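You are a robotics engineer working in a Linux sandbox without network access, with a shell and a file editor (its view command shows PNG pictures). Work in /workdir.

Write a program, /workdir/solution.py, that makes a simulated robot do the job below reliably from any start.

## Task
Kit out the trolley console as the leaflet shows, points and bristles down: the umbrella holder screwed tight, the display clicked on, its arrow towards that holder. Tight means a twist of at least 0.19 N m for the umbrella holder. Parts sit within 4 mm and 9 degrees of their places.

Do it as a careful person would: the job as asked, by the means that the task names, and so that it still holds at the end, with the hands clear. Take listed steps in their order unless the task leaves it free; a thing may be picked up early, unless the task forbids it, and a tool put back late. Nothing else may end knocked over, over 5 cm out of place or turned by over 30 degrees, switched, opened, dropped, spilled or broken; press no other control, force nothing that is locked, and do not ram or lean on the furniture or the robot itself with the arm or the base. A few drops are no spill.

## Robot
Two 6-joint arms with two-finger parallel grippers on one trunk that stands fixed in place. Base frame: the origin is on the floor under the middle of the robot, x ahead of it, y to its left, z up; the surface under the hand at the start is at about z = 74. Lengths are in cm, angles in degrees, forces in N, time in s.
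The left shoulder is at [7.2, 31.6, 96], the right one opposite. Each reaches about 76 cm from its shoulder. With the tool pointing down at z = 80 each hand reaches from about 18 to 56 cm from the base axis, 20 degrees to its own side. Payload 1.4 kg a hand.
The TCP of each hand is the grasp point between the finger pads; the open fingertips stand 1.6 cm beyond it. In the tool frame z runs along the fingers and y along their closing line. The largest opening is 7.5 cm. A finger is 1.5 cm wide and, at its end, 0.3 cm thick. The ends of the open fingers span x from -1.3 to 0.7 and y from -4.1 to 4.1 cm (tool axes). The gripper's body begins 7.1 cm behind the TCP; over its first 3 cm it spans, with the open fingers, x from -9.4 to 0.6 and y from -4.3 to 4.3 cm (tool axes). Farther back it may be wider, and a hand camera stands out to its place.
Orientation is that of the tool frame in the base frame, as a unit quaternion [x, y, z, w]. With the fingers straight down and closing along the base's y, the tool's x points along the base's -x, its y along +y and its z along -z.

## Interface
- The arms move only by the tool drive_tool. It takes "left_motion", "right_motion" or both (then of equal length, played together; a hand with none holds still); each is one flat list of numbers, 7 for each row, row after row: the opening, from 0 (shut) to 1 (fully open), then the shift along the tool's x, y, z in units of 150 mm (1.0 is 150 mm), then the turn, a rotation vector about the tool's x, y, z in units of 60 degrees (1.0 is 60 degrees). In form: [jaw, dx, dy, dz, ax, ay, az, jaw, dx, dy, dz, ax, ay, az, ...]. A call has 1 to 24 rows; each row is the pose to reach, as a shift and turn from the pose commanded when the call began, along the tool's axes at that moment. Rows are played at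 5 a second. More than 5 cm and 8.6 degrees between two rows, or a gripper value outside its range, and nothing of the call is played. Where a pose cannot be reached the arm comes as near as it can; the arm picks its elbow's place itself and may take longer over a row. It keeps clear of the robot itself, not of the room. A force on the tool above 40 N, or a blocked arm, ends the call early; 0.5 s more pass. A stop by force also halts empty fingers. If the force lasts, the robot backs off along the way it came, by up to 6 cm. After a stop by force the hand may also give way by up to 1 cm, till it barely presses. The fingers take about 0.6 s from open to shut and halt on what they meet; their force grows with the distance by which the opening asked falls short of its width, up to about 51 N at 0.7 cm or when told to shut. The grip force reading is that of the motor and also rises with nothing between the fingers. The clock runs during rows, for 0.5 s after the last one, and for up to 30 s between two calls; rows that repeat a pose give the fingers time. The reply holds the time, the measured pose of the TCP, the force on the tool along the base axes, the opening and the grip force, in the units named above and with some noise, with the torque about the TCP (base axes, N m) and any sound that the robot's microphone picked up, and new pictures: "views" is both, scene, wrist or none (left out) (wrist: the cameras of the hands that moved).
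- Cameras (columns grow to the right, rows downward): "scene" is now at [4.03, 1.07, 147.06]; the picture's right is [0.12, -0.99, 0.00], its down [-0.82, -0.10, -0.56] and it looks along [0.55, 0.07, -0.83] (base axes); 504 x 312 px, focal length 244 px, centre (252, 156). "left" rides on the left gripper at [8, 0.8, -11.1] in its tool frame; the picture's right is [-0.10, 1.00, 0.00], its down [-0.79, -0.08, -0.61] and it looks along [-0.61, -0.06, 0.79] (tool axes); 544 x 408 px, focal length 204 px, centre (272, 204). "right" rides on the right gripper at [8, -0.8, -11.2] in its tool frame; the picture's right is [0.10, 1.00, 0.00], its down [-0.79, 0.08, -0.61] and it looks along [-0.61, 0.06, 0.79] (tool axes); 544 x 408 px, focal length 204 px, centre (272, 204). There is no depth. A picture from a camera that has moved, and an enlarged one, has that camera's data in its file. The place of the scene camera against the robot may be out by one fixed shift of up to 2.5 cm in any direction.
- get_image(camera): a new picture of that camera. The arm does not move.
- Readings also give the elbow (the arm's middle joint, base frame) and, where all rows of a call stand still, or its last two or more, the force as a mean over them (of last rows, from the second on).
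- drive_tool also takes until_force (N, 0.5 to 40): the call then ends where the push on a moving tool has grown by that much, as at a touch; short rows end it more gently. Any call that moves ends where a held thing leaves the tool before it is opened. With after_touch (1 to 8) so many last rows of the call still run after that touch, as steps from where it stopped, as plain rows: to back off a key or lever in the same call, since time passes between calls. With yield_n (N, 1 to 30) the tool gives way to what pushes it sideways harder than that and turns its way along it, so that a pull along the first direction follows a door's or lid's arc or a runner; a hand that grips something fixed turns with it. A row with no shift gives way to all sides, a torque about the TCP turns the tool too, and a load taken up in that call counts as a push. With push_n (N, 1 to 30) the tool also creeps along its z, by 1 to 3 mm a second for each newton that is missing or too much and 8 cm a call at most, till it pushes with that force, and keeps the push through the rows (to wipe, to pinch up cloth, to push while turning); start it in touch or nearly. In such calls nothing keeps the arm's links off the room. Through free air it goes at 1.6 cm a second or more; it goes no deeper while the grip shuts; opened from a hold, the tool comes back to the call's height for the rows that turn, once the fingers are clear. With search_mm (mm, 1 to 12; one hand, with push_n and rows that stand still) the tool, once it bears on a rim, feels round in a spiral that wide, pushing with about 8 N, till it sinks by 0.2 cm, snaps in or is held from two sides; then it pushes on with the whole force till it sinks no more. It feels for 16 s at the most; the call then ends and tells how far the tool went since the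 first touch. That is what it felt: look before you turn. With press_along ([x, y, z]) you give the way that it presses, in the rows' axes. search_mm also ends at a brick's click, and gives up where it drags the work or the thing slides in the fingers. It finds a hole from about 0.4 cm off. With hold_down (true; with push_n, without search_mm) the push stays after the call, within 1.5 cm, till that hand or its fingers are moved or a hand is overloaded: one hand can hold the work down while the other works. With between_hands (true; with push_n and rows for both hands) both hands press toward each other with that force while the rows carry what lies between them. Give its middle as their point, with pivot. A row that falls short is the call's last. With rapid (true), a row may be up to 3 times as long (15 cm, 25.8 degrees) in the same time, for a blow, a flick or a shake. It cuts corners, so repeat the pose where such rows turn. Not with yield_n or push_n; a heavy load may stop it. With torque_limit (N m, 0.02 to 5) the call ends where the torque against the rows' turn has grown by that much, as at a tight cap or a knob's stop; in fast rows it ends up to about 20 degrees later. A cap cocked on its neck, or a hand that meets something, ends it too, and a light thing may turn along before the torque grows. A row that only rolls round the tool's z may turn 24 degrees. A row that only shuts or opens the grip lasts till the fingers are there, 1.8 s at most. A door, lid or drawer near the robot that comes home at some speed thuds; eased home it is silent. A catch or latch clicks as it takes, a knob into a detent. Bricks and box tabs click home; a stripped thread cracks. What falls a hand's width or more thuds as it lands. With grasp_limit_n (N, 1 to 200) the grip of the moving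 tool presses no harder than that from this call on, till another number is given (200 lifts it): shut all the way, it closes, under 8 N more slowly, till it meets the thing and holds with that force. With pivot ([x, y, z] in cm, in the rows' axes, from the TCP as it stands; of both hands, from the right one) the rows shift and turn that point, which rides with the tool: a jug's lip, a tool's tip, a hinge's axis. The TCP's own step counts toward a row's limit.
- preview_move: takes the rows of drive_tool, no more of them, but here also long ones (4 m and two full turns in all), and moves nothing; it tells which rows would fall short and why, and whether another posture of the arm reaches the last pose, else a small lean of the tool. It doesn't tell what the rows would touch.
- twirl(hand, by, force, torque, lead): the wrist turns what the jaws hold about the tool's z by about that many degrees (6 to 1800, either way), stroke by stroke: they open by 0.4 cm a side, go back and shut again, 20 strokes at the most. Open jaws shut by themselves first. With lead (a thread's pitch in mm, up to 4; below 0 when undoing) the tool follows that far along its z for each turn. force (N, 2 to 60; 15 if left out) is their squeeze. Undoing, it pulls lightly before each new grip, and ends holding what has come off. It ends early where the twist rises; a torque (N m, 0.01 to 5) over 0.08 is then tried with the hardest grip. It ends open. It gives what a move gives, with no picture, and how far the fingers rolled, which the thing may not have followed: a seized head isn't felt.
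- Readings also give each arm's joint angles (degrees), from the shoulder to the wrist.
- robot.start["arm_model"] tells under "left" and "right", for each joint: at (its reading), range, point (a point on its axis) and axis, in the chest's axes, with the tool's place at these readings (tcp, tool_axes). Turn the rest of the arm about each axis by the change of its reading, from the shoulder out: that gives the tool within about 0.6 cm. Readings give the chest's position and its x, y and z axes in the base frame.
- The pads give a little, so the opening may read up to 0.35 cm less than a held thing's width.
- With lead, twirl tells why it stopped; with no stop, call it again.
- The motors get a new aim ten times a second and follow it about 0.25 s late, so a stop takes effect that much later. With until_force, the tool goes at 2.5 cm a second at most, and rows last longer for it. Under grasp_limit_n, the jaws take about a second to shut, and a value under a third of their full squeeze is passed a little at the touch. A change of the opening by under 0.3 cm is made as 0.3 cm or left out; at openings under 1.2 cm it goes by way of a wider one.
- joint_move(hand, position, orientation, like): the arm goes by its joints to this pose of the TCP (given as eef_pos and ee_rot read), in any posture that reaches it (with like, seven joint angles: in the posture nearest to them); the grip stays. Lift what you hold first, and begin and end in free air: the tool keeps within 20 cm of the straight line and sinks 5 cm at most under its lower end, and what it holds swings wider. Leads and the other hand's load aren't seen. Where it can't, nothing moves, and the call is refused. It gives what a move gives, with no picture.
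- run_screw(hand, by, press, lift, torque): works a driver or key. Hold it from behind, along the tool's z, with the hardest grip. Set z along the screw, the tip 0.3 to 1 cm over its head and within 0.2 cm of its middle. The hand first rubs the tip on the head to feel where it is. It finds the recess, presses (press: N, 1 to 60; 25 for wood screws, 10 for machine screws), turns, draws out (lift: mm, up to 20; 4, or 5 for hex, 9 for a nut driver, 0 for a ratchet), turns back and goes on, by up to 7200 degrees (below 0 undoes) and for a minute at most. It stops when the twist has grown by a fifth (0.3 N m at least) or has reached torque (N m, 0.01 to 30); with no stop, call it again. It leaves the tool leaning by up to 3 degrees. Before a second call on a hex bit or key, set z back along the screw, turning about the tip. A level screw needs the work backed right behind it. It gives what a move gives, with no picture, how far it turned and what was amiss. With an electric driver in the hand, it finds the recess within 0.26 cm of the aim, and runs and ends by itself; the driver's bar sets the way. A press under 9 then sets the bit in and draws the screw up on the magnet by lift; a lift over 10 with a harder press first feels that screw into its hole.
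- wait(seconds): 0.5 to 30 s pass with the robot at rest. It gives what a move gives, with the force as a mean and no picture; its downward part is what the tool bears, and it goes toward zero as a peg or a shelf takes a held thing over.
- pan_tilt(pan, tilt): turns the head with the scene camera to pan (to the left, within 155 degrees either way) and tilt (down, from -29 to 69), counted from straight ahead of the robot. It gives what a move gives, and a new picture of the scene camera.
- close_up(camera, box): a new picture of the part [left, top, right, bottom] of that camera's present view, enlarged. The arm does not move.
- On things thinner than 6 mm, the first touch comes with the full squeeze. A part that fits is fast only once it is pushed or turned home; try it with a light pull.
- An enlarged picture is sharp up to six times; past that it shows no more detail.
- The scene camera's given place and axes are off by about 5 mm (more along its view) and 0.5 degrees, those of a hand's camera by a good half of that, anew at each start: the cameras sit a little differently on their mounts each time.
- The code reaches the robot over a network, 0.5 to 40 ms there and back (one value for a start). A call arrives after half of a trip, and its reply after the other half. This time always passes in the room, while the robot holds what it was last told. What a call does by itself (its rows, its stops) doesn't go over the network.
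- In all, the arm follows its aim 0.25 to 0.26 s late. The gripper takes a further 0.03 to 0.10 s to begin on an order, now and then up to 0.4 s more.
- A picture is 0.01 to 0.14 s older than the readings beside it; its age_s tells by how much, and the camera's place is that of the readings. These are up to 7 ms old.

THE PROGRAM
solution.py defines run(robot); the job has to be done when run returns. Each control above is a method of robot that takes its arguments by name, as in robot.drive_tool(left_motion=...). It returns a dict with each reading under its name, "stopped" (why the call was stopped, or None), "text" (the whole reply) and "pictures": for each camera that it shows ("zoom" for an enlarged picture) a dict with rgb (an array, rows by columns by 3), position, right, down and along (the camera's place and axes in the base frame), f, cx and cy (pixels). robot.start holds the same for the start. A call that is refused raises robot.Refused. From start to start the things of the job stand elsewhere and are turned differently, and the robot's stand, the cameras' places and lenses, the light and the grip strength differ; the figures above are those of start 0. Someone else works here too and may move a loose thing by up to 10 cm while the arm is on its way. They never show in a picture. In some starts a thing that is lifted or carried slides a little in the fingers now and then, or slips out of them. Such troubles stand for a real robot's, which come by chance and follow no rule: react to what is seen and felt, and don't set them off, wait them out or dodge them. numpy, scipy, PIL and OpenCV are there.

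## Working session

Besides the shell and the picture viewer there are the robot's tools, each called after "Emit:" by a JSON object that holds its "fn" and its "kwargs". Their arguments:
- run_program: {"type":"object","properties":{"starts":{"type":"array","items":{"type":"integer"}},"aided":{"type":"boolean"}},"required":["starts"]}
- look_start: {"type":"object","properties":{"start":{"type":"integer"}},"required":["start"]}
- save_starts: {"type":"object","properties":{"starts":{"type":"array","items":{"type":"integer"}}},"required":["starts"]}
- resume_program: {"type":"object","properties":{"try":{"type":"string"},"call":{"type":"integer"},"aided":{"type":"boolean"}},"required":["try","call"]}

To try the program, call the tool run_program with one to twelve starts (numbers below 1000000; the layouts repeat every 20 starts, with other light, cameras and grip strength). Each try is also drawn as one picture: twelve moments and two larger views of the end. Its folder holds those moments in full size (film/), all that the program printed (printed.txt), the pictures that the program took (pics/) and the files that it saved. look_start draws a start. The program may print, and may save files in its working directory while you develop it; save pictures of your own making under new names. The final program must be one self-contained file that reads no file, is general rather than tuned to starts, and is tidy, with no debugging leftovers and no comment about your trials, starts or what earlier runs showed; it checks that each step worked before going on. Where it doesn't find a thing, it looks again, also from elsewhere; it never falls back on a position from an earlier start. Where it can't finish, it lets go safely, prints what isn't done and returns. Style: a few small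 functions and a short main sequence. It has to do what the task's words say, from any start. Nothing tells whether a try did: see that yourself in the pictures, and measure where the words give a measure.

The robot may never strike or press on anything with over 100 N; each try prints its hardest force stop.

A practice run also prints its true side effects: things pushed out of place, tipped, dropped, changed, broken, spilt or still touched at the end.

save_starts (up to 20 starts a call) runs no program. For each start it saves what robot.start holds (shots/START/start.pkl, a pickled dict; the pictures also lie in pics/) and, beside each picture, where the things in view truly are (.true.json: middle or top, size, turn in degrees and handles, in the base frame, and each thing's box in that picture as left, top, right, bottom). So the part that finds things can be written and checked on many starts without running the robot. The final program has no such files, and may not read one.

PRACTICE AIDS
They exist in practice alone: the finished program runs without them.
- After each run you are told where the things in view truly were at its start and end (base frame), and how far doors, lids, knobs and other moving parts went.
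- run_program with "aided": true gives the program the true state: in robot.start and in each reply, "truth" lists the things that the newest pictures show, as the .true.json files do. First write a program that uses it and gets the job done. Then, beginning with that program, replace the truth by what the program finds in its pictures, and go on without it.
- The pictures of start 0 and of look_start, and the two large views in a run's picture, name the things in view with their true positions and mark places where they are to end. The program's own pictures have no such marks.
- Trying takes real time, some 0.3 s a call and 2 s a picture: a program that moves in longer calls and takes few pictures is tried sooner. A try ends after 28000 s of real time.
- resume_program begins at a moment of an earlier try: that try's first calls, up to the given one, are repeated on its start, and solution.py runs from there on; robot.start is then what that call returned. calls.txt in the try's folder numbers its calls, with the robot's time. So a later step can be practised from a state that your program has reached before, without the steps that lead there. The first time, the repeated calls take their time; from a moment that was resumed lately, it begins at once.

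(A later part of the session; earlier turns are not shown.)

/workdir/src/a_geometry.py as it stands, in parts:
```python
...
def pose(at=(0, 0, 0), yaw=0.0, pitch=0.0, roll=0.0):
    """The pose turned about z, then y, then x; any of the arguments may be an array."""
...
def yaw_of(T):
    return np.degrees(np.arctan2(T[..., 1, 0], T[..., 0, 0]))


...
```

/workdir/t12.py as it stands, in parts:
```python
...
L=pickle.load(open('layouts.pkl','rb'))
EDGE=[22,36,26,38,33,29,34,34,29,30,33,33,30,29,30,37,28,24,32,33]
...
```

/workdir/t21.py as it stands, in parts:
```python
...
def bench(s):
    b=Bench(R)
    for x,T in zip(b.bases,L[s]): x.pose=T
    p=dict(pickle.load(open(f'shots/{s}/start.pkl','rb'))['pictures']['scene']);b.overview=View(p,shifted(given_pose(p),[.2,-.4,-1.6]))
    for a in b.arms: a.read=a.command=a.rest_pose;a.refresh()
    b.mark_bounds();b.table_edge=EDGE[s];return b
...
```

```bash
cd /workdir && cat src/f_bench.py src/g_plan.py
```

```text
# ---------------------------------------------------------------- where things are

class Bench:
    """The things on the table as last seen, the arms and the cameras."""

    def __init__(self, robot):
        self.robot = robot
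        self.left, self.right = self.arms = Arm(robot, "left"), Arm(robot, "right")
        self.console = Thing("console", console_solids())
        self.gear_block, self.tee_block = Thing("gear block", block_solids()), Thing("tee block", block_solids())
        self.bases = [self.console, self.gear_block, self.tee_block]
        self.parts = make_parts(self.gear_block, self.tee_block)
        self.holder, self.display, self.card, self.finder, self.cleaner = (self.parts[k] for k in (0, 1, 5, 6, 11))
        self.overview, self.towed = None, []

    def arm_for(self, part):
        return self.left if part.block is self.tee_block else self.right

    def other(self, arm):
        return self.left if arm is self.right else self.right

    def group(self, base):
        return [base] + [part for part in self.parts if part.parent is base]

    def ground(self, thing):
        """What stands still round a thing."""
        if thing in self.bases:
            return self.standing()
        return [t for t in (self.group(thing.parent) if thing.parent else self.standing()) if t is not thing]

    def besides(self, things):
        known = [thing for base in self.bases if base.local is not None for thing in self.group(base)]
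        known += [part for part in self.parts if part.parent not in self.bases]
        known += [thing for arm in self.arms for thing in (arm.hand, *arm.limbs)]
        return [thing for thing in known if thing not in things]

    def enlarged(self, camera, whole, point, radius):
        """A new picture of what lies within a radius of a point."""
        depth = carry(inv(whole.camera), [point])[0, 2]
        half = whole.size * np.clip(radius * whole.f / depth / whole.size[1], 1 / 12, 1 / 2)
        middle = np.clip(whole.pixels([point])[0], half, whole.size - half)
        return self.robot.close_up(camera=camera, box=np.r_[middle - half, middle + half].tolist())["pictures"]["zoom"]

    def from_above(self, point=None, radius=17.0):
        if point is None:
            return View(self.robot.get_image(camera="scene")["pictures"]["scene"], self.overview.camera)
        return View(self.enlarged("scene", self.overview, point, radius), self.overview.camera)

    def follow(self, base, view, shift=1.0, turn=3.0):
        """Fit a base, with what stands on it, near where it was; tells how well it is seen."""
        things = self.group(base)
        fit = Fit([view], things, self.besides(things), base.pose, spread(shift * FLAT + self.height_doubt * UP, turn * UP))
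        if fit.seen > 0.4:
            base.pose = fit.motion @ base.pose
        return fit.seen

    def search(self, base, view):
        """Find a base anywhere on the table."""
        found, before = [], base.local
        for guess in likely_poses(view, base, self.group(base), pose([0, 0, TABLE]), 1.5, 10):
            base.pose = guess
            found.append((self.follow(base, view, 1.2, 5), base.pose))
        for _, guess in sorted(found, key=lambda f: -f[0])[:4]:
            near, sides = self.from_above(guess[:3, 3] + 3 * UP), []
            for turn in (0, 180):
                base.pose = guess @ pose(yaw=turn)
                sides.append((self.follow(base, near), base.pose))
            seen, base.pose = max(sides, key=lambda f: f[0])
            say(base.name, np.round([f[0] for f in found], 2), np.round([f[0] for f in sides], 2))  #D
            if seen > 0.44:
                return near
        base.local = before
        raise Trouble(f"the {base.name} is not to be seen")

    def seek(self, part):
        part.parent, part.local, part.missing = part.block, part.home, False

    def survey(self, pan, tilt):
        """Find the console and the blocks, and set the scene camera right by them."""
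        picture = self.robot.pan_tilt(pan=pan, tilt=tilt)["pictures"]["scene"]
        self.overview = View(picture, given_pose(picture))
        self.height_doubt = 1.5
        views = [self.search(base, self.overview) for base in self.bases]
        lift = TABLE - np.mean([base.pose[2, 3] for base in self.bases])
        camera, self.height_doubt = shifted(self.overview.camera, lift * UP), 0.0
        for base in self.bases:
            base.pose = upright(base.pose, TABLE)
        for _ in range(3):
            for view, base in zip(views, self.bases):
                view.camera = self.overview.camera = camera
                self.follow(base, view, 0.3, 1)
            things = self.standing()
            fit = Fit(views, things, self.besides(things), self.console.pose, spread(0.3, 0.5))
            camera = inv(fit.motion) @ camera
            say(lift, fit.seen, fit.x * [1, 1, 1, 57, 57, 57])  #D
        self.mark_bounds()

    def mark_bounds(self):
        """The table's front edge is the first line across it; the leaflet stands behind the console."""
        corners = [carry(base.pose, base.solids[0].points)[:, 0] for base in self.bases]
        self.leaflet = Thing("leaflet", [slab(6, 46, -3, 30, at=(3, 0))], pose([corners[0].max() + 2.5, self.console.pose[1, 3], TABLE], pitch=15))
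        xs = np.arange(np.concatenate(corners).min() - 1, 16, -0.25)
        pixels = self.overview.pixels(np.stack(np.broadcast_arrays(xs[:, None], np.arange(-25, 25), TABLE), -1))
        lines = norm(np.median(self.overview.slopes(pixels, 1.0)[1], axis=1)) > 0.06
        self.table_edge = xs[lines.argmax()] - 0.5

    def standing(self):
        return [thing for base in self.bases for thing in self.group(base)]

    def from_hand(self, arm, point=None, radius=6.0):
        if point is None:
            return arm.see(self.robot.get_image(camera=arm.side)["pictures"][arm.side])
        whole = View(self.robot.start["pictures"][arm.side], arm.pose @ arm.mount)
        return arm.see(self.enlarged(arm.side, whole, point, radius))

    def look(self, arm, things=None, view=None):
        """Find out where the hand truly is, from how its camera sees things that stand still."""
        things, view = things or self.standing(), view or self.from_hand(arm)
        doubt, change = arm.expect()
        view.camera = arm.pose @ arm.mount
        fit = Fit([view], things, self.besides(things + arm.limbs), arm.pose, doubt)
        keep("look", fit)  #D
        if fit.seen < 0.38:
            raise Trouble("things are not where they were")
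        arm.learn(fit, doubt, change)
        view.camera = arm.pose @ arm.mount
        return view


def likely_poses(view, thing, things, lying, spacing, turn, count=6):
    """The few places and turns on the table at which the most edges of a thing are seen."""
    shifts = np.mgrid[-32:32:spacing, -56:56:spacing, 0:1].reshape(3, -1).T
    poses, scores = [], []
    for yaw in range(0, 360, turn):
        thing.pose = pose([52, 0, 0], yaw) @ lying
        scores.append(Edges(view, things, []).score(pose(shifts), 1.5))
        poses.append(pose(shifts) @ thing.pose)
    poses, scores, best = np.concatenate(poses), np.concatenate(scores), []
    for _ in range(count):
        best.append(poses[scores.argmax()])
        scores[(norm(poses[:, :3, 3] - best[-1][:3, 3]) < 3 * spacing) & (abs(wrap(yaw_of(poses) - yaw_of(best[-1]))) < 25)] = 0
    return best


# ---------------------------------------------------------------- choosing grips and ways

PAD = pose([-0.15, 0, 0.75])
LEANS = np.array([0, 8, 15, 22, 30, 38, 46, 55, 65, -8, -15, -22, -30])
LIFT = 3.5
EASY_REACH = 40.5, -3.0, -95.0  # x, y and yaw of the console that suit both arms' joints best
TRAIL = 37.0  # a block that is pulled by one end follows like a trailer of this length


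def clearance(things, points, most):
    """The least distance from the things, up to `most`, for each set of points (sets x points x 3)."""
    flat = points.reshape(-1, 3)
    distance = np.full(len(flat), float(most))
    low = np.flatnonzero(flat[:, 2] < TABLE + 25)
    x, y, z = flat[low].T.copy()
    for thing in things:
        corners = carry(thing.pose, np.vstack([solid.points for solid in thing.solids]))
        start, end = corners.min(0) - most, corners.max(0) + most
        near = low[(z < end[2]) & (x > start[0]) & (x < end[0]) & (y > start[1]) & (y < end[1])]
        own = carry(inv(thing.pose), flat[near])
        for solid in thing.solids:
            if len(near) and np.ptp(solid.points[:, 2]) > 0.1:
                distance[near] = np.minimum(distance[near], solid.distance(own, most))
    return distance.reshape(points.shape[:-1]).min(-1)


def merit(bench, arm, tools, opening, spared, lift=LIFT):
    """How well each tool pose keeps off the joints' ends and off other things; below zero it will not do."""
    slack = np.minimum(arm.angles(tools)[1], arm.angles(shifted(tools, lift * UP))[1])
    value, able = np.minimum(slack - 2, -1.0), slack > 2
    points = carry(tools[able], gripper_points(opening, 0.5))
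    room = clearance([t for t in [*bench.parts, bench.leaflet] if t not in spared], points, 1.5)
    room = np.minimum(room, clearance([bench.other(arm).hand], points, 5) - 3.5)
    floor = np.minimum(clearance([b for b in bench.bases if b not in spared], points, 1), points[..., 2].min(-1) - TABLE)
    value[able] = np.where((room > 0.2) & (floor > 0), 10 + np.minimum(slack[able], 12) / 2 + 8 * np.sqrt(abs(room)), -1)
    return value


def sight(bench, arm, tools, point, part):
    """From 0 to 1, how freely the hand's camera sees a point from each tool pose."""
    rays = np.linspace((tools @ arm.mount)[..., :3, 3], point, 50, axis=-2)
    return np.maximum(clearance([p for p in bench.parts if p is not part], rays, 1), 0)


def grips(part):
    """Tool poses in the part's frame: headings x leans."""
    return tool_pose(part.height * UP, np.array(part.headings)[:, None], LEANS) @ inv(PAD)


def seat_for(bench, part):
    """Where the part is let go: at its place, or as much higher as keeps the fingers off the deck."""
    thread = 0.5 if part is bench.holder else 0
    return shifted(bench.console.pose @ part.place, max(DECK + 1.3 - part.place[2, 3] - part.height, thread) * UP)


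def second_sight(bench, arm, tools, point):
    """From 0 to 1, how well the scene camera sees a point past the hand, and from another side than the hand's camera."""
    line_of_sight = unit(bench.overview.camera[:3, 3] - point)
    ray = carry(inv(tools), point + np.arange(4, 30)[:, None] * line_of_sight)
    room = np.min([solid.distance(ray.reshape(-1, 3), 3) for solid in gripper_solids(1.0)[6:8]], 0).reshape(ray.shape[:-1])
    apart = norm(np.cross(unit((tools @ arm.mount)[..., :3, 3] - point), line_of_sight))
    return np.maximum(room.min(-1), 0) / 3 * np.minimum(apart / 0.6, 1)


def placing_merit(bench, arm, part, tools):
    mouth = carry(bench.console.pose, [[*part.place[:2, 3], DECK]])[0]
    value = merit(bench, arm, tools, part.width + 0.8, [part])
    return value + (value > 0) * (5 * sight(bench, arm, tools, mouth, part) + 3 * second_sight(bench, arm, tools, mouth))


def placing_merits(bench, arm, part):
    """For each grip, the merit of placing the part, turned in the best of the ways in which it fits."""
    value = placing_merit(bench, arm, part, seat_for(bench, part) @ grips(part))
    return np.maximum(value, value.max(0)) if len(part.spins) > 1 else value


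def choose_grip(bench, arm, part):
    """The best grip that serves both where the part is and where it goes, or None."""
    taking = merit(bench, arm, part.pose @ grips(part), part.width + 1.0, [part])
    placing = placing_merits(bench, arm, part)
    value = np.where(np.minimum(taking, placing) > 0, 20 + (taking + placing) / 2 - abs(LEANS - 10) / 5, -1)
    best = np.unravel_index(value.argmax(), value.shape)
    say(part.name, "heading", part.headings[best[0]], "lean", LEANS[best[1]], "merit", value[best])  #D
    return grips(part)[best] if value[best] > 0 else None


def route(bench, arm, goal):
    """Joint readings along a smooth way to a tool pose that keeps the hand and its load clear."""
    load = [arm.held] if arm.held else []
    points = np.vstack([gripper_points(round(arm.opening), 1.2)] + [carry(part.local, part.points) for part in load])
    things = [t for t in [*bench.bases, *bench.parts, bench.leaflet] if t not in load]
    ends, rng = np.array([arm.aim, goal]), np.random.default_rng(0)
    best = np.inf, None, None
    for width in (1, 3, 5, 8):
        out = unit((ends[:, :3, 3] - SHOULDER[arm.side]) * FLAT)
        rise = rng.uniform(0, 1, (16, 1, 1)) * 0.6 + rng.uniform(0, 0.4, (16, 2, 1))
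        tilts = Rotation.from_rotvec((np.cross(out, UP) * rise * rng.uniform(0.2, 1, (16, 2, 1))).reshape(-1, 3))
        vias = shifted(ends, 24 * rise * UP + width * (rng.standard_normal((16, 2, 3)) - out / 2))
        vias[..., :3, :3] = tilts.as_matrix().reshape(16, 2, 3, 3) @ ends[:, :3, :3]
        knots = np.tile(arm.angles(ends)[0][[0, 0, 1, 1]], (16, 1, 1))
        knots[:, 1:3] = np.clip(arm.angles(vias)[0], JOINT_RANGE[:, 0] + 2, JOINT_RANGE[:, 1] - 2)
        tools = arm.frames(curve(knots, 28))[-1]
        swept = carry(tools, points)
        room = np.minimum(clearance(things, swept, 3.5), swept[..., 2].min(-1) - TABLE)
        steps = norm(np.gradient(tools[..., :3, 3], axis=1))
        cost = (steps * (1 + (3.5 - room) ** 3)).sum(1) + 100 * np.maximum(room[0, [0, -1]].min() - room.min(1), 0)
        k = cost.argmin()
        best = min(best, (cost[k], knots[k], room[k]), key=lambda b: b[0])
        if best[2][7:-7].min() > 2.5 and best[2].min() > best[2][[0, -1]].min() - 0.2:
            break
    say("route", width, best[0], best[2][::3])  #D
    if best[2].min() < min(0.3, best[2][0] - 0.1):
        raise Trouble("there is no free way for the hand")
    return curve(best[1], 400)


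def curve(knots, count):
    t = (1 - np.cos(np.linspace(0, np.pi, count))) / 2
    return np.c_[(1 - t) ** 3, 3 * t * (1 - t) ** 2, 3 * t ** 2 * (1 - t), t ** 3] @ knots


def swing(arm, goal):
    """Go straight by the joints, high above the table."""
    arm.sweep(curve(arm.angles(np.array([arm.aim, arm.aim, goal, goal]))[0], 400))


def travel(bench, arm, goal):
    arm.sweep(route(bench, arm, goal))


# ---------------------------------------------------------------- bringing the work within reach

def table_room(bench, base, poses, *more):
    """For each pose of a base, its distance from other things on the table and how far it keeps behind the table's edge."""
    rim = carry(poses, surface(base.solids[1:2], 1.5) * FLAT + UP)
    others = [t for t in [*bench.bases, *bench.parts, *more] if t is not base and t.parent is None]
    return clearance(others, rim, 2), rim[..., 0].min(1) - bench.table_edge


def console_path(bench):
    """Poses through which to slide the console to where both arms best reach all its places."""
    start, (best_x, best_y, best_yaw) = bench.console.pose, EASY_REACH
    grid = np.mgrid[-6:36:1.5, -27:27:1.5, -195:196:7.5]
    x, y, yaw = grid.reshape(3, -1)
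    poses = pose(np.c_[x, y, 0 * x] + [max(best_x, bench.table_edge + 10), best_y, TABLE], best_yaw + yaw)
    free = poses[:, 0, 3] > bench.table_edge + 8
    room, inside = np.full((2, len(x)), -9.0)
    room[free], inside[free] = table_room(bench, bench.console, poses[free], bench.leaflet)
    toll = 1 + 2 * (2 - room) ** 2 + np.maximum(-inside, 0) + 1000 * ((room < -0.7) | (inside < -4))
    index = np.arange(len(x)).reshape(grid.shape[1:])
    pairs = np.hstack([[index[1:-1, 1:-1, 1:-1].ravel(), np.roll(index, np.array(way) - 1, (0, 1, 2))[1:-1, 1:-1, 1:-1].ravel()]
                       for way in np.ndindex(3, 3, 3)])
    lengths = norm(np.diff(np.c_[x, y, yaw / 6][pairs], axis=0)[0]) * toll[pairs[1]]
    here = (norm(poses[:, :3, 3] - start[:3, 3]) + abs(wrap(yaw_of(start) - best_yaw) - yaw)).argmin()
    cost, before = dijkstra(csr_matrix((lengths, pairs), (len(x),) * 2), indices=here, return_predecessors=True)
    flaws = norm(np.c_[x, y, yaw / 4]) - 0.8 * room + cost / 100 + 100 * ((room < 0.5) | (inside < 0))
    nodes = [flaws.argmin()]
    while nodes[-1] != here:
        nodes.append(before[nodes[-1]])
    say("console goal", poses[nodes[0], :2, 3], yaw_of(poses[nodes[0]]), cost[nodes[0]], room[nodes].min(), inside[nodes].min(), len(nodes))  #D
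    return np.array([start, *poses[nodes[-2::-1]]])


# where the console's walls can be pinched: the place, the heading of the closing line's normal, and the wall's thickness
PINCHES = [((0.5, 6.48), 0, 4.6), ((-10.2, 2.7), 0, 1.0), ((-10.2, -2.7), 0, 1.0)] + [((-12.96, y), 90, 1.1) for y in (-5.4, 0, 5.4)]


def choose_pinch(bench, arms, path):
    """The arm and the grip that take the console farthest along the path."""
    found = []
    for arm in arms:
        for at, heading, width in PINCHES:
            options = (tool_pose([*at, DECK - 0.4 - width / 12], [[heading], [heading + 180]], LEANS[1:7]) @ inv(PAD)).reshape(-1, 4, 4)
            able = merit(bench, arm, path @ options[:, None], width + 1.6, [bench.console], 3) > 0
            for grip, count in zip(options, np.cumprod(able, 1).sum(1)):
                found.append(((count - 1) * (2 + width) - abs(grip[2, 0] - 0.35) - abs(at[1]) / 10, arm, grip, width, count))
    return max(found, key=lambda f: f[0])[1:]


def towing_path(bench):
    """Poses through which the gear block trails after the cleaner till card and finder are easily reached."""
    block, arm, handle = bench.gear_block, bench.right, bench.cleaner.home[:3, 3] * FLAT
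    pulls = np.mgrid[-24:4:2, -16:17:2, 0:1].reshape(3, -1).T
    yaw, paths = np.full(len(pulls), yaw_of(block.pose)), []
    for t in np.linspace(0, 1, 11):
        paths.append(pose(carry(block.pose, [handle]) + pulls * [t * t, t * (2 - t), 0], yaw) @ pose(-handle))
        yaw = yaw + np.degrees((pulls * [t, 1 - t, 0] * paths[-1][:, :3, 0]).sum(1) / 5.5 / TRAIL)
    room, inside = np.array([table_room(bench, block, poses) for poses in paths[1:]]).min(0)
    value = -norm(pulls) / 3 + 10 * np.minimum(room - 1.2, 0) + np.minimum(inside, 0) + 20 * np.minimum(inside + 5, 0)
    for part in {bench.card, bench.finder} & set(bench.group(block)):
        options = grips(part)[placing_merits(bench, arm, part) > 0]
        slack = arm.angles(shifted(paths[-1] @ part.local, LIFT * UP)[:, None] @ options)[1]
        value += np.minimum(slack.max(1, initial=-99), 12)
    say("tow", pulls[value.argmax()], value.max(), room[value.argmax()], inside[value.argmax()])  #D
    return np.array(paths)[:, value.argmax()]


def longest_stroke(bench, arm, part):
    """Grips, turning clockwise, for the longest stroke that the arm can make round a standing part."""
    options = tool_pose(part.height * UP, np.arange(360, 0, -6)[:, None], LEANS[:4]) @ inv(PAD)
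    able = merit(bench, arm, part.pose @ options, part.width + 1.0, [part]) > 0
    counts = np.cumprod([np.roll(able, -k, 0) for k in range(32)], 0).sum(0)
    first, lean = np.unravel_index((counts - LEANS[:4] / 4).argmax(), counts.shape)
    say("stroke", counts[first, lean], LEANS[lean])  #D
    return np.roll(options[:, lean], -first, 0)[:counts[first, lean]]
```

```bash
cd /workdir && cat src/h_steps.py src/i_main.py src/exp1.py src/debug.py; cat build.py ed.py
```

```text
# ---------------------------------------------------------------- getting ready

def rest(bench, arm):
    """Take an arm out of the way; one that holds a part keeps it over where it took it."""
    goal = shifted(arm.took_at, (LIFT + 3) * UP) if arm.held else arm.rest_pose
    if gap_between(arm.aim, goal)[0] > 2:
        travel(bench, arm, goal)


def calibrate(bench, arm):
    """Learn where the hand's camera sits, from the fingers in its picture, and how the arm's readings err."""
    inward = -1 if arm is bench.left else 1
    views = []
    for y, heading, lean in ((0, -20, 15), (15, 60, 25)):
        swing(arm, tool_pose(SHOULDER[arm.side] + [34, y * inward, 1], heading * inward, lean))
        views.append(bench.look(arm))
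    for view in views:
        view.camera = arm.pose @ arm.mount
    fit = Fit(views, [arm.hand], [], view.camera, spread([0.3, 0.3, 0.55], 0.3))
    keep("fingers", fit)  #D
    arm.mount = inv(fit.motion @ arm.pose) @ view.camera
    arm.doubt[6:9, 6:9] += 0.3 * np.eye(3)
    bench.look(arm)
    rest(bench, arm)


def refind(bench, base):
    """Look where a base stands now."""
    seen = bench.follow(base, bench.from_above(base.pose[:3, 3] + 3 * UP), 1.5, 5)
    say("  refind", base.name, seen, base.pose[:2, 3], yaw_of(base.pose))  #D
    if seen < 0.44:
        bench.search(base, bench.from_above())


def reach(bench, arm, thing, grip, opening, over):
    """Bring the open fingers down round a thing, looking on the way."""
    arm.jaw = min(opening, 7.5)
    travel(bench, arm, shifted(thing.pose @ grip, over * UP))
    things = bench.group(thing)
    fit = Fit([bench.look(arm)], things, bench.besides(things), thing.pose, thing.play)
    keep("waiting " + thing.name, fit)  #D
    if fit.seen < 0.35:
        raise Missing(thing)
    thing.pose = fit.motion @ thing.pose
    for height in (over - 1, 0):
        goal = shifted(thing.pose @ grip, height * UP)
        for _ in range(4):
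            arm.move(goal, speed=4)
            if arm.force[2] > 10:
                raise Trouble(f"the fingers do not get round the {thing.name}")
            if not height or gap_between(arm.pose, goal)[0] > 0.22:
                bench.look(arm, bench.ground(thing))
            say(" reach", height, step_between(goal, arm.pose) * [1, 1, 1, 57, 57, 57], arm.force)  #D
            if gap_between(arm.pose, goal)[0] < 0.22:
                break


def drag(bench, arm, base, path, opening):
    """Grip a base and slide it through poses; the soft arm is told to go as much farther as it lags."""
    grip = inv(base.pose) @ arm.pose
    arm.open(0)
    for goal in [*path[1:], path[-1]]:
        arm.nudge(goal @ grip, speed=5)
        base.pose = upright(arm.pose @ inv(grip), TABLE)
        say(" drag", step_between(goal, arm.pose @ inv(grip)) * [1, 1, 1, 57, 57, 57], gap_between(arm.pose, arm.aim), arm.force, arm.moment, arm.opening, arm.reply["stopped"])  #D
        if gap_between(arm.pose, arm.aim)[0] > 7:
            break
    arm.move(base.pose @ grip)
    arm.open(opening)
    arm.move(shifted(arm.aim, 3 * UP))
    rest(bench, arm)
    for moved in bench.bases:
        refind(bench, moved)


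def bring_console_near(bench):
    for _ in range(6):
        path = console_path(bench)
        far, turn = gap_between(path[0], path[-1])
        if far < 1.7 and turn < 5:
            return
        arm, grip, width, count = choose_pinch(bench, bench.arms, path)
        say("pinch", arm.side, width, count, len(path))  #D
        reach(bench, arm, bench.console, grip, width + 1.8, 4)
        drag(bench, arm, bench.console, path[:count], width + 1.5)


def tow(bench, path):
    """Slide the gear block by the cleaner that sticks in it."""
    arm, handle = bench.right, bench.cleaner
    options = shifted(grips(handle)[::2, :7].reshape(-1, 4, 4), -2 * UP)
    value = merit(bench, arm, path[::5] @ handle.local @ options[:, None], 3.0, [handle]).min(1)
    if value.max() < 0:
        raise Trouble("the gear block is out of reach")
    reach(bench, arm, handle, options[value.argmax()], 3.0, 5.5)
    drag(bench, arm, bench.gear_block, path, 3.5)


def tow_back(bench):
    while bench.towed:
        tow(bench, np.array([bench.gear_block.pose, *bench.towed[-1][-2::-1]]))
        bench.towed.pop()


# ---------------------------------------------------------------- taking and placing

GIVE = 0.011  # cm by which the hand gives way to a newton, unseen by the readings
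TIGHT = 0.45  # N m as read, which includes the wrist's own friction


def grasp(bench, arm, part, grip):
    reach(bench, arm, part, grip, part.width + 1.0, part.length - part.height + 2.5)
    arm.open(0)
    say("gripped", arm.opening, arm.reply[arm.side + "_grasp_force"])  #D
    measure(bench, arm, part, bench.ground(part))
    part.attach(arm.hand)
    arm.held = part


def pick(bench, arm, part):
    grip = choose_grip(bench, arm, part)
    if grip is None and part in (bench.card, bench.finder) and len(bench.towed) < 2:
        path = towing_path(bench)
        tow(bench, path)
        bench.towed.append(path)
        grip = choose_grip(bench, arm, part)
    if grip is None:
        raise Trouble(f"the {part.name} is out of reach")
    grasp(bench, arm, part, grip)
    arm.took_at = arm.aim
    arm.move(shifted(arm.aim, LIFT * UP), speed=4)
    say("lifted", arm.opening, arm.force, arm.pose[:3, 3] - arm.aim[:3, 3])  #D


def two_views(bench, arm, part, ground):
    """Near pictures of a part by the hand's camera and the scene camera, both set right by what stands round it."""
    close = bench.look(arm, ground, bench.from_hand(arm, carry(part.pose, [2 * UP])[0], 9))
    above = bench.from_above(part.middle, 10)
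    above.camera = inv(Fit([above], ground, bench.besides(ground), part.pose, spread(0.2, 0.3)).motion) @ above.camera
    return [close, above]


def measure(bench, arm, part, ground):
    """See where the hand is and how the part sits in it: as before, or slid in the fingers."""
    if not arm.holds(part):
        raise Missing(part)
    views, best = two_views(bench, arm, part, ground), None
    for doubt in spread(0.12, 1.5), spread([0.5, 0.15, 0.5], [2, 8, 1.5]), spread([1, 0.15, 1], [2, 20, 1.5]):
        if best is None or best.seen < 0.8:
            fit = Fit(views, [part], bench.besides([part]), arm.pose @ PAD, doubt)
            if best and fit.seen > best.seen + 0.05: say("   SLID", best.seen, fit.seen, fit.x * [1, 1, 1, 57, 57, 57])  #D
            best = fit if best is None or fit.seen > best.seen + 0.05 else best
    keep(part.name, best, part, bench.besides([part]))  #D
    if best.seen < 0.3:
        raise Trouble(f"the {part.name} is not seen in the fingers")
    part.pose = best.motion @ part.pose


def hover(bench, arm, part, rim):
    """Bring a part over its place; gives the pose in which to let it go."""
    seats = seat_for(bench, part) @ pose(yaw=part.spins)
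    value = placing_merit(bench, arm, part, seats @ inv(part.local))
    seat = seats[value.argmax()]
    say("hover", value.max(), arm.angles(seat @ inv(part.local))[0])  #D
    travel(bench, arm, upright(seat, rim + 2.5) @ inv(part.local))
    bench.look(arm, bench.group(bench.console))
    arm.move(upright(seat, rim + 1.2) @ inv(part.local))
    measure(bench, arm, part, bench.group(bench.console))
    return seat


def sink(arm, part, seat, rim):
    """Lower a held part in short steps, pushing as hard as a tight fit needs; tells whether it got past the rim."""
    height = foot = (arm.aim @ part.local)[2, 3]
    push, part.clicked = 0.0, False
    for _ in range(30):
        height -= 0.3 if foot > rim - 0.5 or push > 18 else np.clip(foot - seat[2, 3] - 0.1, 0.3, 0.7)
        arm.move(upright(seat, height) @ inv(part.local), speed=0.8 if foot > rim - 0.5 else 2)
        push = arm.force[2]
        foot = part.pose[2, 3] + GIVE * push
        say(" step", step_between(upright(seat, rim), part.pose) * [1, 1, 1, 57, 57, 57], arm.pose[2, 3] - arm.aim[2, 3], arm.force)  #D
        part.clicked = "snap" in str(arm.reply.get("heard"))
        if push > 4.5 and foot > rim - 0.2:
            return False
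        if part.clicked or push > 32 or arm.stopped or foot < seat[2, 3] + (0.2 if push < 3 and not part.clips else -0.15):
            break
    if push > 3:
        arm.move(upright(seat, foot) @ inv(part.local))
    return part.clicked if part.clips else foot < seat[2, 3] + 0.35


def insert(bench, part):
    """Take a part and put it into its place; where it bears on the rim, lift it and aim anew."""
    arm, rim = bench.arm_for(part), TABLE + part.rim
    rest(bench, bench.other(arm))
    if arm.held is None:
        pick(bench, arm, part)
    refind(bench, bench.console)
    seat = hover(bench, arm, part, rim)
    for peck in range(14):
        aim = shifted(seat, 0.055 * np.sqrt(max(peck - 1, 0)) * np.array([np.cos(2.4 * peck), np.sin(2.4 * peck), 0]))
        arm.move(upright(aim, rim + 0.3) @ inv(part.local), speed=3)
        measure(bench, arm, part, bench.group(bench.console))
        arm.move(upright(aim, rim + 0.25) @ inv(part.local), speed=1)
        say(" peck", peck, step_between(seat, aim)[:2])  #D
        if sink(arm, part, aim, rim):
            return release(bench, arm, part)
    raise Trouble(f"the {part.name} does not go in")


def release(bench, arm, part):
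    arm.open(part.width + 0.9)
    arm.held, part.parent, part.local = None, bench.console, part.place
    arm.move(shifted(arm.aim, min(part.length - part.height + 2, LIFT) * UP), speed=5)
    views = two_views(bench, arm, part, bench.ground(part))
    fit = Fit(views, [part], bench.besides([part]), part.pose, spread([0.1, 0.1, 0.7], 3))
    keep("seated " + part.name, fit)  #D
    if fit.seen < 0.35:
        raise Missing(part)
    part.pose = fit.motion @ part.pose


def wind_up(arm, part):
    """Turn the gripped holder on by single degrees; tells whether it stands a firm twist."""
    for _ in range(12):
        arm.drive([part.pose @ pose(yaw=-1.2) @ inv(part.pose) @ arm.aim])
        say("  wind", yaw_of(arm.aim), yaw_of(arm.pose), arm.moment)  #D
        if arm.moment[2] > TIGHT:
            return True
    return False


def screw(bench):
    """Turn the holder down its stud, stroke by stroke, while the other hand holds the console."""
    arm, part = bench.right, bench.holder
    helper, pinch, width, _ = choose_pinch(bench, [bench.left], bench.console.pose[None])
    reach(bench, helper, bench.console, pinch, width + 1.8, 4)
    helper.open(0)
    stroke = longest_stroke(bench, arm, part)
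    reach(bench, arm, part, stroke[0], part.width + 1.2, 4)
    way = part.pose @ stroke
    for _ in range(600 // len(way)):
        arm.open(0)
        tight = arm.drive(shifted(way, -0.2 * UP), torque_limit=0.3) and wind_up(arm, part)
        say(" turn", arm.stopped, step_between(arm.aim, arm.pose) * [1, 1, 1, 57, 57, 57], arm.force, arm.moment)  #D
        if tight:
            break
        arm.open(part.width + 1.2)
        arm.drive(way[abs(wrap(yaw_of(way) - yaw_of(arm.aim))).argmin()::-1])
    arm.move(arm.pose)
    helper.open(width + 1.5)
    helper.move(shifted(helper.aim, 3 * UP))
    rest(bench, helper)
    release(bench, arm, part)
    if not tight or not part.seated:
        raise Trouble("the umbrella holder does not get tight")


def put(bench, part):
    if part.parent is not bench.console:
        insert(bench, part)
    if part is bench.holder:
        screw(bench)
    if not part.seated:
        print("NOT SEATED", part.name)  #D


# ---------------------------------------------------------------- the job

def get_ready(bench):
    for arm in bench.arms:
        swing(arm, arm.rest_pose)
    bench.survey(0, 56)
    for arm in bench.arms:
        calibrate(bench, arm)


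def recover(bench):
    """After a mishap: take the hands out of the way and look where everything is."""
    for arm in bench.arms:
        arm.move(arm.pose)
        arm.open(0 if arm.held else arm.opening + 1.0)
        if arm.held and not arm.holds(arm.held):
            arm.held.attach(None)
            arm.held.missing, arm.held = True, None
        arm.move(shifted(arm.aim, 2 * UP))
    for arm in bench.arms:
        rest(bench, arm)
    for base in bench.bases:
        refind(bench, base)
    for part in bench.parts:
        if part.missing:
            bench.seek(part)


def persist(bench, task, *things):
    """Do a step; after a mishap, look round and try it again."""
    for attempt in range(4):
        try:
            if attempt:
                recover(bench)
            return task(bench, *things)
        except (Trouble, bench.robot.Refused) as trouble:
            print("Trouble:", trouble)
            snapshot(bench)  #D
    raise Trouble("a step keeps failing")
@guarded
def run(robot):
    if 'STATE' in globals(): b=restored(robot,STATE)
    else:
        b=Bench(robot)
        persist(b,get_ready)
        persist(b,bring_console_near)
    for p in b.parts:
        if p.parent is b.console: continue
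        checkpoint(b,p.name)
        persist(b,put,p)
        if p is b.finder: persist(b,tow_back)
    for o in b.arms: rest(b,o)
    verdict(b)

import pickle, time, traceback
np.set_printoptions(precision=2,suppress=True,linewidth=200)
def say(*a): print(*[f'{x:.2f}' if isinstance(x,(float,np.floating)) else np.array(x) if isinstance(x,tuple) else x for x in a])
KEPT=[];COUNT=[0]
def overlay(fit,k):
    e=fit.edges[k];im=cv2.resize(e.view.rgb,None,fx=2,fy=2,interpolation=cv2.INTER_CUBIC)
    off,cl=e.offsets(fit.motion,2)
    for u,o,c in zip(e.view.pixels(carry(fit.motion,e.points)),off,cl):
        cv2.circle(im,tuple(np.round(((np.clip(u,-99,9999)+.5)*2-.5)*16).astype(int).tolist()),18,(0,255,0) if c>.3 and abs(o)<1 else (255,0,255),-1,cv2.LINE_AA,4)
    return im
def keep(name,fit,part=None,others=None):
    COUNT[0]+=1
    say(f'  [{COUNT[0]}]',name,fit.seen,fit.count,fit.x*[1,1,1,57,57,57])
    for k in range(len(fit.edges)): cv2.imwrite(f'f{COUNT[0]:04d}_{k}.jpg',overlay(fit,k)[...,::-1],[cv2.IMWRITE_JPEG_QUALITY,75])
    if part is not None:
        KEPT.append(dict(n=COUNT[0],name=name,pose=fit.motion@part.pose,frame=fit.frame,others=[(t.name,t.pose,len(t.solids) and float(t.solids[3 if t.name=='hand' else 0].points[:,1].min()),float(t.solids[0].points[:,2].max())) for t in others],
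            views=[(cv2.imencode('.jpg',e.view.rgb,[cv2.IMWRITE_JPEG_QUALITY,97,cv2.IMWRITE_JPEG_SAMPLING_FACTOR,cv2.IMWRITE_JPEG_SAMPLING_FACTOR_444])[1],e.view.f,e.view.centre,e.view.camera) for e in fit.edges]))
class Counted:
    def __init__(s,robot): s.r=robot;s.n=0;s.start=robot.start;s.Refused=robot.Refused;s.pics=0
    def __getattr__(s,name):
        def call(**k):
            s.n+=1;r=getattr(s.r,name)(**k);s.pics+=len(r.get('pictures') or ())
            t=[l for l in r['text'].split('\n') if l.strip() and 'joints allow' not in l and not l.startswith(('left_','right_','chest','head','clock'))]
            if t and name not in ('get_image','close_up','pan_tilt'): say('   TEXT',s.n,' | '.join(t)[:400])
            return r
        return call
ARM='jaw errors doubt command seen_at given_mount mount read opening'.split()
def checkpoint(b,label):
    things=b.bases+b.parts+[a.hand for a in b.arms]
    st=dict(arms=[{k:getattr(a,k) for k in ARM} for a in b.arms],things=[(t.local,t.parent and things.index(t.parent),{k:v for k,v in vars(t).items() if k in ('done','origin')}) for t in things],
       over=(b.overview.f,b.overview.centre,b.overview.camera,b.overview.rgb.shape),edge=b.table_edge,leaflet=b.leaflet.pose,towed=b.towed,n=b.robot.n,count=COUNT[0])
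    pickle.dump(st,open(f'cp{b.robot.n}.pkl','wb'));say('=====',label,'call',b.robot.n,'clock',max(a.reply['clock'] for a in b.arms))
def restored(robot,st):
    pic=dict(rgb=np.zeros((408,544,3),'u1'),f=204.,cx=272,cy=204,position=[0,0,0],right=[1,0,0],down=[0,1,0],along=[0,0,1])
    robot.n=st['n'];COUNT[0]=st['count'];robot.start=dict(robot.wait(seconds=.5),pictures=dict(left=pic,right=pic))
    b=Bench(robot);things=b.bases+b.parts+[a.hand for a in b.arms]
    for t,(T,p,d) in zip(things,st['things']): t.local=T;t.parent=None if p is None else things[p];vars(t).update(d)
    for a,d in zip(b.arms,st['arms']):
        vars(a).update(d);a.take(robot.start);a.held=next((p for p in b.parts if p.parent is a.hand),None)
    f,c,C,shape=st['over'];b.overview=View(dict(rgb=np.zeros(shape,'u1'),f=f,cx=c[0]+.5,cy=c[1]+.5),C);b.height_doubt=0
    b.mark_bounds();b.table_edge=st['edge'];b.leaflet.pose=st['leaflet'];b.towed=st.get('towed',[])
    return b
def guarded(fn):
    def run(robot):
        t=time.time();robot=Counted(robot)
        try: fn(robot)
        except Exception: print(traceback.format_exc())
        pickle.dump(KEPT,open('kept.pkl','wb'));say('real',time.time()-t,'cpu',time.process_time(),'pics',robot.pics);print(' '*3000)
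    return run

def snapshot(b):
    r=b.robot.close_up(camera='scene',box=[90,70,414,270]);cv2.imwrite(f's{COUNT[0]:04d}.jpg',r['pictures']['zoom']['rgb'][...,::-1])
    ours=[p.middle for p in b.parts if p.parent is None or p.parent.local is not None]+[t.pose[:3,3]+[0,0,h] for t,h in zip(b.bases,(2.4,1.2,1.2)) if t.local is not None]
    for t in r.get('truth') or ():
        if 'centre' in t and ours and max(t['size'])<30 and 'leaf' not in t['name'] and norm(np.array(ours)-t['centre']).min()>1.8: say('   TRUTH',t['name'],t['centre'],t['yaw'],t['tilt'])
def verdict(b):
    r=b.robot.get_image(camera='scene');T=r.get('truth')
    b.from_above(b.console.pose[:3,3]+4*UP,13)
    if not T: return
    c=next(t for t in T if t['name']=='trolley console');C=pose([*c['centre'][:2],74],yaw_of(b.console.pose)+wrap(c['yaw']-yaw_of(b.console.pose))*.5);o=[]
    for p in b.parts:
        w=carry(C@p.place,[p.length/2*UP])[0];t=min((t for t in T if 'centre' in t),key=lambda t:norm(w-t['centre']));d=norm(w-t['centre'])
        o.append('?' if d>2.4 else f'{10*d:.0f}' if d<.35 and (t['tilt']<8 or 'ball' in p.name or 'chip' in p.name and abs(t['tilt']-90)<8) else f'<{p.name} {d:.1f} {t["tilt"]}>')
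    say('VERDICT',*o)
import glob,sys
src=''.join(open(f).read() for f in sorted(glob.glob('/workdir/src/[a-y]_*.py')))
if len(sys.argv)>1 and sys.argv[1]=='final':
    src=''.join(l for l in src.splitlines(True) if not l.rstrip().endswith('#D'))
else:
    src+=open('/workdir/src/debug.py').read()
    for f in sys.argv[1:]: src+=f'STATE=pickle.loads({open(f,"rb").read()!r})\n' if f.endswith('pkl') else open(f).read()
open('/workdir/solution.py','w').write(src);compile(src,'s','exec');print(src.count('\n'),'lines')
def sub(f,a,b):
    s=open('/workdir/src/'+f).read();assert s.count(a)==1,(f,a,s.count(a));open('/workdir/src/'+f,'w').write(s.replace(a,b))
def cut(f,a,b,new):
    s=open('/workdir/src/'+f).read();i=s.index(a);j=s.index(b,i) if b else len(s);open('/workdir/src/'+f,'w').write(s[:i]+new+s[j:])
```

```bash
cd /workdir && cat t21.py t25.py off.py dev.py; cat lg sm pt; ls runs | tail -30; ls shots | head -30; df -h . | tail -1
```

```text
from dev import *
import dev,os
from t12 import L,EDGE
class R: start=pickle.load(open('shots/0/start.pkl','rb'))
dev.say=lambda *a:0
def bench(s):
    b=Bench(R)
    for x,T in zip(b.bases,L[s]): x.pose=T
    p=dict(pickle.load(open(f'shots/{s}/start.pkl','rb'))['pictures']['scene']);b.overview=View(p,shifted(given_pose(p),[.2,-.4,-1.6]))
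    for a in b.arms: a.read=a.command=a.rest_pose;a.refresh()
    b.mark_bounds();b.table_edge=EDGE[s];return b
def lean(g): return np.degrees(np.arccos(np.clip(-g[2,2],-1,1)))
if __name__=='__main__':
  G=pickle.load(open('goals.pkl','rb')) if os.path.exists('goals.pkl') else {}
  print(' '*31,' '.join(p.name.split()[-1 if p.name[-1]>'9' else 0][:3] for p in make_parts(0,0)))
  for s in range(20):
    b=bench(s)
    if s not in G: G[s]=console_path(b)[-1]
    b.console.pose=G[s];o=[];e=[]
    for p in b.parts:
        g=choose_grip(b,b.arm_for(p),p)
        if g is None and p in (b.card,b.finder):
            dev.say=lambda *a:e.extend(np.round(np.r_[a[1:]],1));b.gear_block.pose=towing_path(b)[-1];dev.say=lambda *a:0;g=choose_grip(b,b.arm_for(p),p)
        v=g is not None
        t=merit(b,b.arm_for(p),p.pose@grips(p),p.width+1.0,[p]).max()
        o.append(f'{lean(g):3.0f}' if v>0 else '  T' if t<0 else '  X');p.parent,p.local=b.console,p.place
    print(f'{s:2d}',*[f'{T[0,3]:3.0f}{T[1,3]:4.0f}{yaw_of(T):5.0f} ' for T in (G[s],b.gear_block.pose)],'',*o,*e)
  pickle.dump(G,open('goals.pkl','wb'))
from off import *
import re,resource
n=re.search(r'umbrella holder call (\d+)',open('runs/021_start24/printed.txt').read())[1]
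b=bench_at(f'runs/021_start24/cp{n}.pkl')
mem=lambda:print('MB',resource.getrusage(0).ru_maxrss//1024)
mem();path=console_path(b);mem()
print(np.c_[path[:,:2,3],yaw_of(path)][:8].T)
for arm in b.arms:
  for at,heading,width in PINCHES:
    for h in (heading,heading+180):
      g=tool_pose([*at, DECK - 0.4 - width / 12],h,LEANS[1:9])@inv(PAD);T=path[:4]@g[:,None]
      s=np.minimum(arm.angles(T)[1],arm.angles(shifted(T,3*UP))[1])
      if s.max()>2: print(arm.side,at,h,(s>2).sum(1),(merit(b,arm,T,width+1.6,[b.console],3)>0).sum(1))
mem()
from dev import *
class Fake:
    def __init__(s,st):
        s.d={'clock':0,'stopped':None}
        for side,a in zip(('left','right'),st['arms']):
            s.d.update({side+'_force':[0,0,0],side+'_moment':[0,0,0],side+'_gripper_width':a['opening'],side+'_eef_pos':a['read'][:3,3],side+'_ee_rot':Rotation.from_matrix(a['read'][:3,:3]).as_quat()})
    def wait(s,seconds): return s.d
def bench_at(f):
    st=pickle.load(open(f,'rb'));return restored(Fake(st),st)
import glob,pickle,time,collections,sys
for f in sorted(glob.glob('/workdir/src/[a-y]_*.py')): exec(compile(open(f).read(),f,'exec'))
from mm import mont
exec(open('/workdir/src/debug.py').read())
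np.set_printoptions(precision=2,suppress=True,linewidth=170)
def draw(fit,k=0,s=2):
    e=fit.edges[k];im=cv2.resize(e.view.rgb,None,fx=s,fy=s,interpolation=cv2.INTER_CUBIC)
    off,cl=e.offsets(fit.motion,2)
    for u,o,c in zip(e.view.pixels(carry(fit.motion,e.points)),off,cl):
        cv2.circle(im,tuple(np.round(((u+.5)*s-.5)*16).astype(int)),14,(0,255,0) if c>.3 and abs(o)<1 else (255,0,255),-1,cv2.LINE_AA,4)
    return im
def read_pose(r,side):
    T=np.eye(4);T[:3,:3]=Rotation.from_quat(r[side+'_ee_rot']).as_matrix();T[:3,3]=r[side+'_eef_pos'];return T
#!/bin/bash
# lg START [run]: compact log
d=$(ls -d /workdir/runs/${2:-*}_start$1 /workdir/runs/${2:-*}_start$1_* 2>/dev/null | sort | tail -1); sed 's/  */ /g; s/\b0\././g; s/\[ /[/g; s/ \]/]/g' $d/printed.txt | cut -c1-${W:-330}
#!/bin/bash
# sm RUN: troubles per start
for d in /workdir/runs/$1_*; do echo "## $(basename $d) pecks $(awk '/^=====/{if(s)printf "%d ",n;n=0;s=1} /^ peck/{n++} END{print n}' $d/printed.txt) $(grep -c 'heard: snap' $d/printed.txt)snap $(grep -c SLID $d/printed.txt)slid $(grep ^real $d/printed.txt | cut -c1-9)"; awk '/^=====/{p=$2" "$3" "$4} /^ *\[[0-9]+\]/{n=$1} /Trouble|FAILED|NOT SEATED|TRUTH|VERDICT|Error|done/||(/TEXT/&&!/torque grew|snap/){print substr(p,1,14), n, substr($0,1,'${W:-130}')}' $d/printed.txt | sed 's/  */ /g' | head -${N:-8}; done
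#!/bin/bash
# pt START "part name" [run]: log of one part
./lg $1 "$3" | awk -v p="$2" '/^=====/&&!/tight|on clip/{on=index($0,p)} on' | grep -v -E "${X:-route|\] look}" | cut -c1-${W:-130} | head -${N:-30}
011_start17
012_start17
013_start11
013_start15
014_start11
015_start17
016_start17
017_start17
018_start17
019_start20
019_start21
019_start23
019_start25
019_start26
019_start31
019_start32
019_start35
020_start21
021_start22
021_start23
021_start24
021_start27
021_start28
021_start29
021_start30
021_start33
021_start34
021_start35
021_start36
021_start38
0
1
10
11
12
13
14
15
16
17
18
19
2
3
4
5
6
7
8
9
/dev/vda        252G  4.6G   77G   6% /
```

View /workdir/start0/pics/000_scene.png

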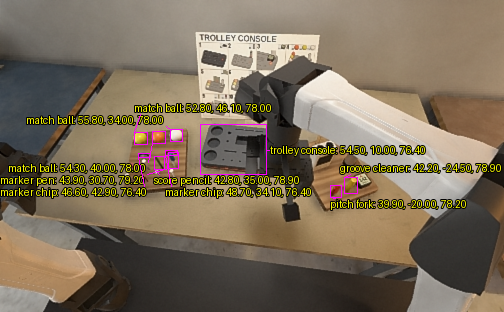

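```bash
cd /workdir && cat > t26.py <<'E'
from t21 import *
for s in range(20):
    b=bench(s)
    print(f'{s:2d}',*[f'{T[0,3]:5.1f}{T[1,3]:6.1f}{yaw_of(T):5.0f} |' for T in L[s]],EDGE[s],b.leaflet.pose[:2,3])
E
python3 t26.py; ./lg 24 021 | grep -v "^ *\[" | sed -n 1,60p | cut -c1-170
```

```text
 0  54.5  10.0  -90 |  50.2 -20.8  -62 |  46.7  38.2  -76 | 22 [65.77 10.  ]
 1  59.0   1.9 -156 |  54.5 -27.5  -88 |  53.8  33.2  -93 | 36 [76.7  1.9]
 2  44.1   1.9    9 |  44.5 -28.5 -113 |  41.8  26.7  -94 | 26 [60.98  1.9 ]
 3  64.1  -7.3 -162 |  56.9 -36.0  -81 |  54.2  19.3  -98 | 38 [81.57 -7.3 ]
 4  60.4  -5.0 -166 |  47.1 -30.7  -89 |  56.8  20.8  -88 | 33 [77.65 -5.  ]
 5  52.0  -3.8   -5 |  45.8 -29.1 -103 |  55.9  20.0  -97 | 29 [68.52 -3.8 ]
 6  64.2  -3.8   95 |  62.8 -32.4 -108 |  50.7  29.0 -123 | 34 [76.43 -3.8 ]
 7  60.7  -6.4  104 |  59.6 -38.4 -115 |  49.1  23.2  -90 | 34 [74.51 -6.4 ]
 8  52.7   2.4  -87 |  45.3 -27.3  -67 |  47.8  31.6  -91 | 29 [64.55  2.4 ]
 9  60.2  -2.2   90 |  50.2 -32.8  -73 |  55.7  29.0 -119 | 30 [71.47 -2.2 ]
10  58.0  -0.3  158 |  61.0 -32.1  -80 |  54.4  29.4  -70 | 33 [75.64 -0.3 ]
11  54.4  10.5   52 |  64.0 -21.1  -86 |  52.6  39.5  -85 | 33 [71.24 10.5 ]
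12  52.1 -15.9 -150 |  58.4 -42.8  -86 |  54.1  17.3  -62 | 30 [ 69.87 -15.9 ]
13  51.5  -0.7   40 |  46.0 -31.9  -76 |  50.1  26.9  -96 | 29 [69.08 -0.7 ]
14  49.6 -18.5 -169 |  44.6 -44.0  -94 |  52.4  13.7 -116 | 30 [ 66.65 -18.5 ]
15  65.5  -4.0  -20 |  61.9 -31.3  -89 |  55.6  27.2  -86 | 37 [83.06 -4.  ]
16  50.7   3.9   89 |  54.7 -23.2  -96 |  52.0  39.3  -56 | 28 [62.17  3.9 ]
17  49.5   0.1    0 |  42.6 -34.8 -111 |  39.8  22.6  -89 | 24 [65.5  0.1]
18  54.2  -0.9   80 |  48.8 -32.3  -78 |  54.3  27.8 -106 | 32 [67.33 -0.9 ]
19  57.4  -6.3 -168 |  57.1 -32.5  -96 |  53.5  25.5 -103 | 33 [74.52 -6.3 ]
console [.68 .4 .33 .33 .34 .33] [.79 .31]
gear block [.62 .46 .32 .32 .34 .28] [.71 .32]
tee block [.71 .41 .49 .22 .3 .21] [.78 .44]
-3.02 .76 [-.01 .01 . .2 .04 -.1]
-3.02 .76 [-. . . .09 .03 -.04]
-3.02 .76 [-. . -. .05 .01 -.03]
route 1 42.08 [3.5 3.5 3.5 3.5 3.5 3.5 3.5 3.5 3.5 3.5]
route 1 42.77 [3.5 3.5 3.5 3.5 3.5 3.5 3.5 3.5 3.5 3.5]
console goal [43.46 -3.] -95.00 47.77 .69 .27 22
pinch right 4.60 7 22
route 1 68.00 [3.5 3.5 3.5 3.5 3.5 3.5 3.5 3.5 3.5 2.67]
 reach 3 [.05 .16 -.06 -.26 .14 -.23] [-4.2 -.9 .6]
 reach 0 [-.03 .25 -.13 -.15 -.04 -.33] [-.3 -.3 1.2]
 reach 0 [.09 .04 -. .01 -.01 -.23] [-2.9 .2 2.]
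 drag [-.49 .38 .08 -.1 .46 -2.14] [.41 2.18] [9.1 3.2 -3.7] [.07 -.03 -.42] 4.61 None
 drag [.16 .35 -.04 -.14 -.68 -1.06] [.65 3.19] [-6.8 -2.8 .8] [.02 -.19 -.43] 4.61 None
 drag [.23 .03 -.07 -.39 -.81 -1.15] [.76 4.47] [-7.6 -1.8 2.7] [.08 .24 -.56] 4.64 None
 drag [.31 -.26 -.01 -.42 -.56 .35] [.72 4.37] [-4.7 -2.1 .6] [-.02 .22 -.43] 4.64 None
 drag [.23 -.32 -.05 -.45 -.26 .51] [.77 4.14] [-3.6 -2.2 1.2] [-.04 .5 -.36] 4.64 None
 drag [.09 -.42 .16 -.73 -.04 .74] [.75 3.91] [-11.5 -2.4 2.8] [-.11 .12 -.44] 4.68 None
 drag [.06 -.39 .13 -.72 .07 .63] [.89 3.96] [-6.5 -2.2 5.2] [-.08 -.09 -.56] 4.68 None
route 1 115.55 [1.59 1.99 2.28 3.5 3.5 3.5 3.5 3.5 3.5 3.5]
 refind console .80 [60.18 -4.67] -127.58
 refind gear block .72 [47.35 -30.5] -89.17
 refind tee block .79 [56.97 21.] -87.88
console goal [43.46 -3.] -95.00 35.22 .69 .27 16
pinch left 1.10 1 16
route 1 86.39 [3.5 3.5 3.5 3.5 3.5 3.5 3.5 3.5 2.64 2.42]
 reach 3 [-.02 . .04 -. .11 .43] [11. -3.6 -1.9]
 reach 0 [-.11 -.01 -.13 .05 .25 .42] [-5.1 2.4 .7]
 drag [.03 .33 .2 -.01 -.57 1.11] [.24 2.73] [10.4 -4.2 -.2] [.08 .45 .48] 1.40 None
route 1 89.47 [1.83 2.46 2.48 3.5 3.5 3.5 3.5 3.5 3.5 3.5]
 refind console .80 [60.18 -4.66] -127.64
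 refind gear block .73 [47.35 -30.51] -89.20
 refind tee block .79 [56.96 21.] -87.88
console goal [43.46 -3.] -95.00 35.22 .69 .27 16
pinch left 1.10 1 16
route 1 86.18 [3.5 3.5 3.5 3.5 3.5 3.5 3.5 3.5 2.66 2.44]
 reach 3 [-.02 .05 .01 -.16 -.03 -.03] [2. -.3 .5]
 reach 0 [-.13 .05 -.18 -.17 -.06 -.03] [-.6 .3 1.4]
 reach 0 [-.06 .09 .06 -.28 -.39 .06] [11.2 -3.6 -2.4]
 drag [.03 .17 .11 -.06 -.56 .69] [.16 1.91] [-6.6 1.3 .] [-.06 -.05 .35] 1.40 None
route 1 91.72 [1.66 2.27 2.7 3.5 3.5 3.5 3.5 3.5 3.5 3.5]
 refind console .80 [60.18 -4.62] -127.69
 refind gear block .72 [47.35 -30.51] -89.18
 refind tee block .80 [56.96 21.] -87.88
console goal [43.46 -3.] -95.00 35.23 .69 .27 16
pinch left 1.10 1 16
route 1 86.09 [3.5 3.5 3.5 3.5 3.5 3.5 3.5 3.5 2.67 2.45]
 reach 3 [.15 -.08 .04 .07 .04 -.18] [4.5 -1.4 .1]
 reach 0 [-.01 -.13 -.07 .03 .04 -.05] [6.5 -1.5 .]
 drag [-.05 .34 .17 .52 -.35 .93] [.17 2.6] [9.1 -4.9 1.4] [.12 .22 .63] 1.48 None
route 1 91.68 [1.72 2.43 2.29 3.5 3.5 3.5 3.5 3.5 3.5 3.5]
 refind console .80 [60.14 -4.56] -128.03
 refind gear block .72 [47.35 -30.51] -89.19
 refind tee block .80 [56.96 21.] -87.87
console goal [43.46 -3.] -95.00 35.23 .69 .27 16
pinch left 1.10 1 16
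route 1 85.77 [3.5 3.5 3.5 3.5 3.5 3.5 3.5 3.5 2.71 2.5]
 reach 3 [-.17 . -.1 .1 -.06 .01] [-.9 -.1 1.4]
```

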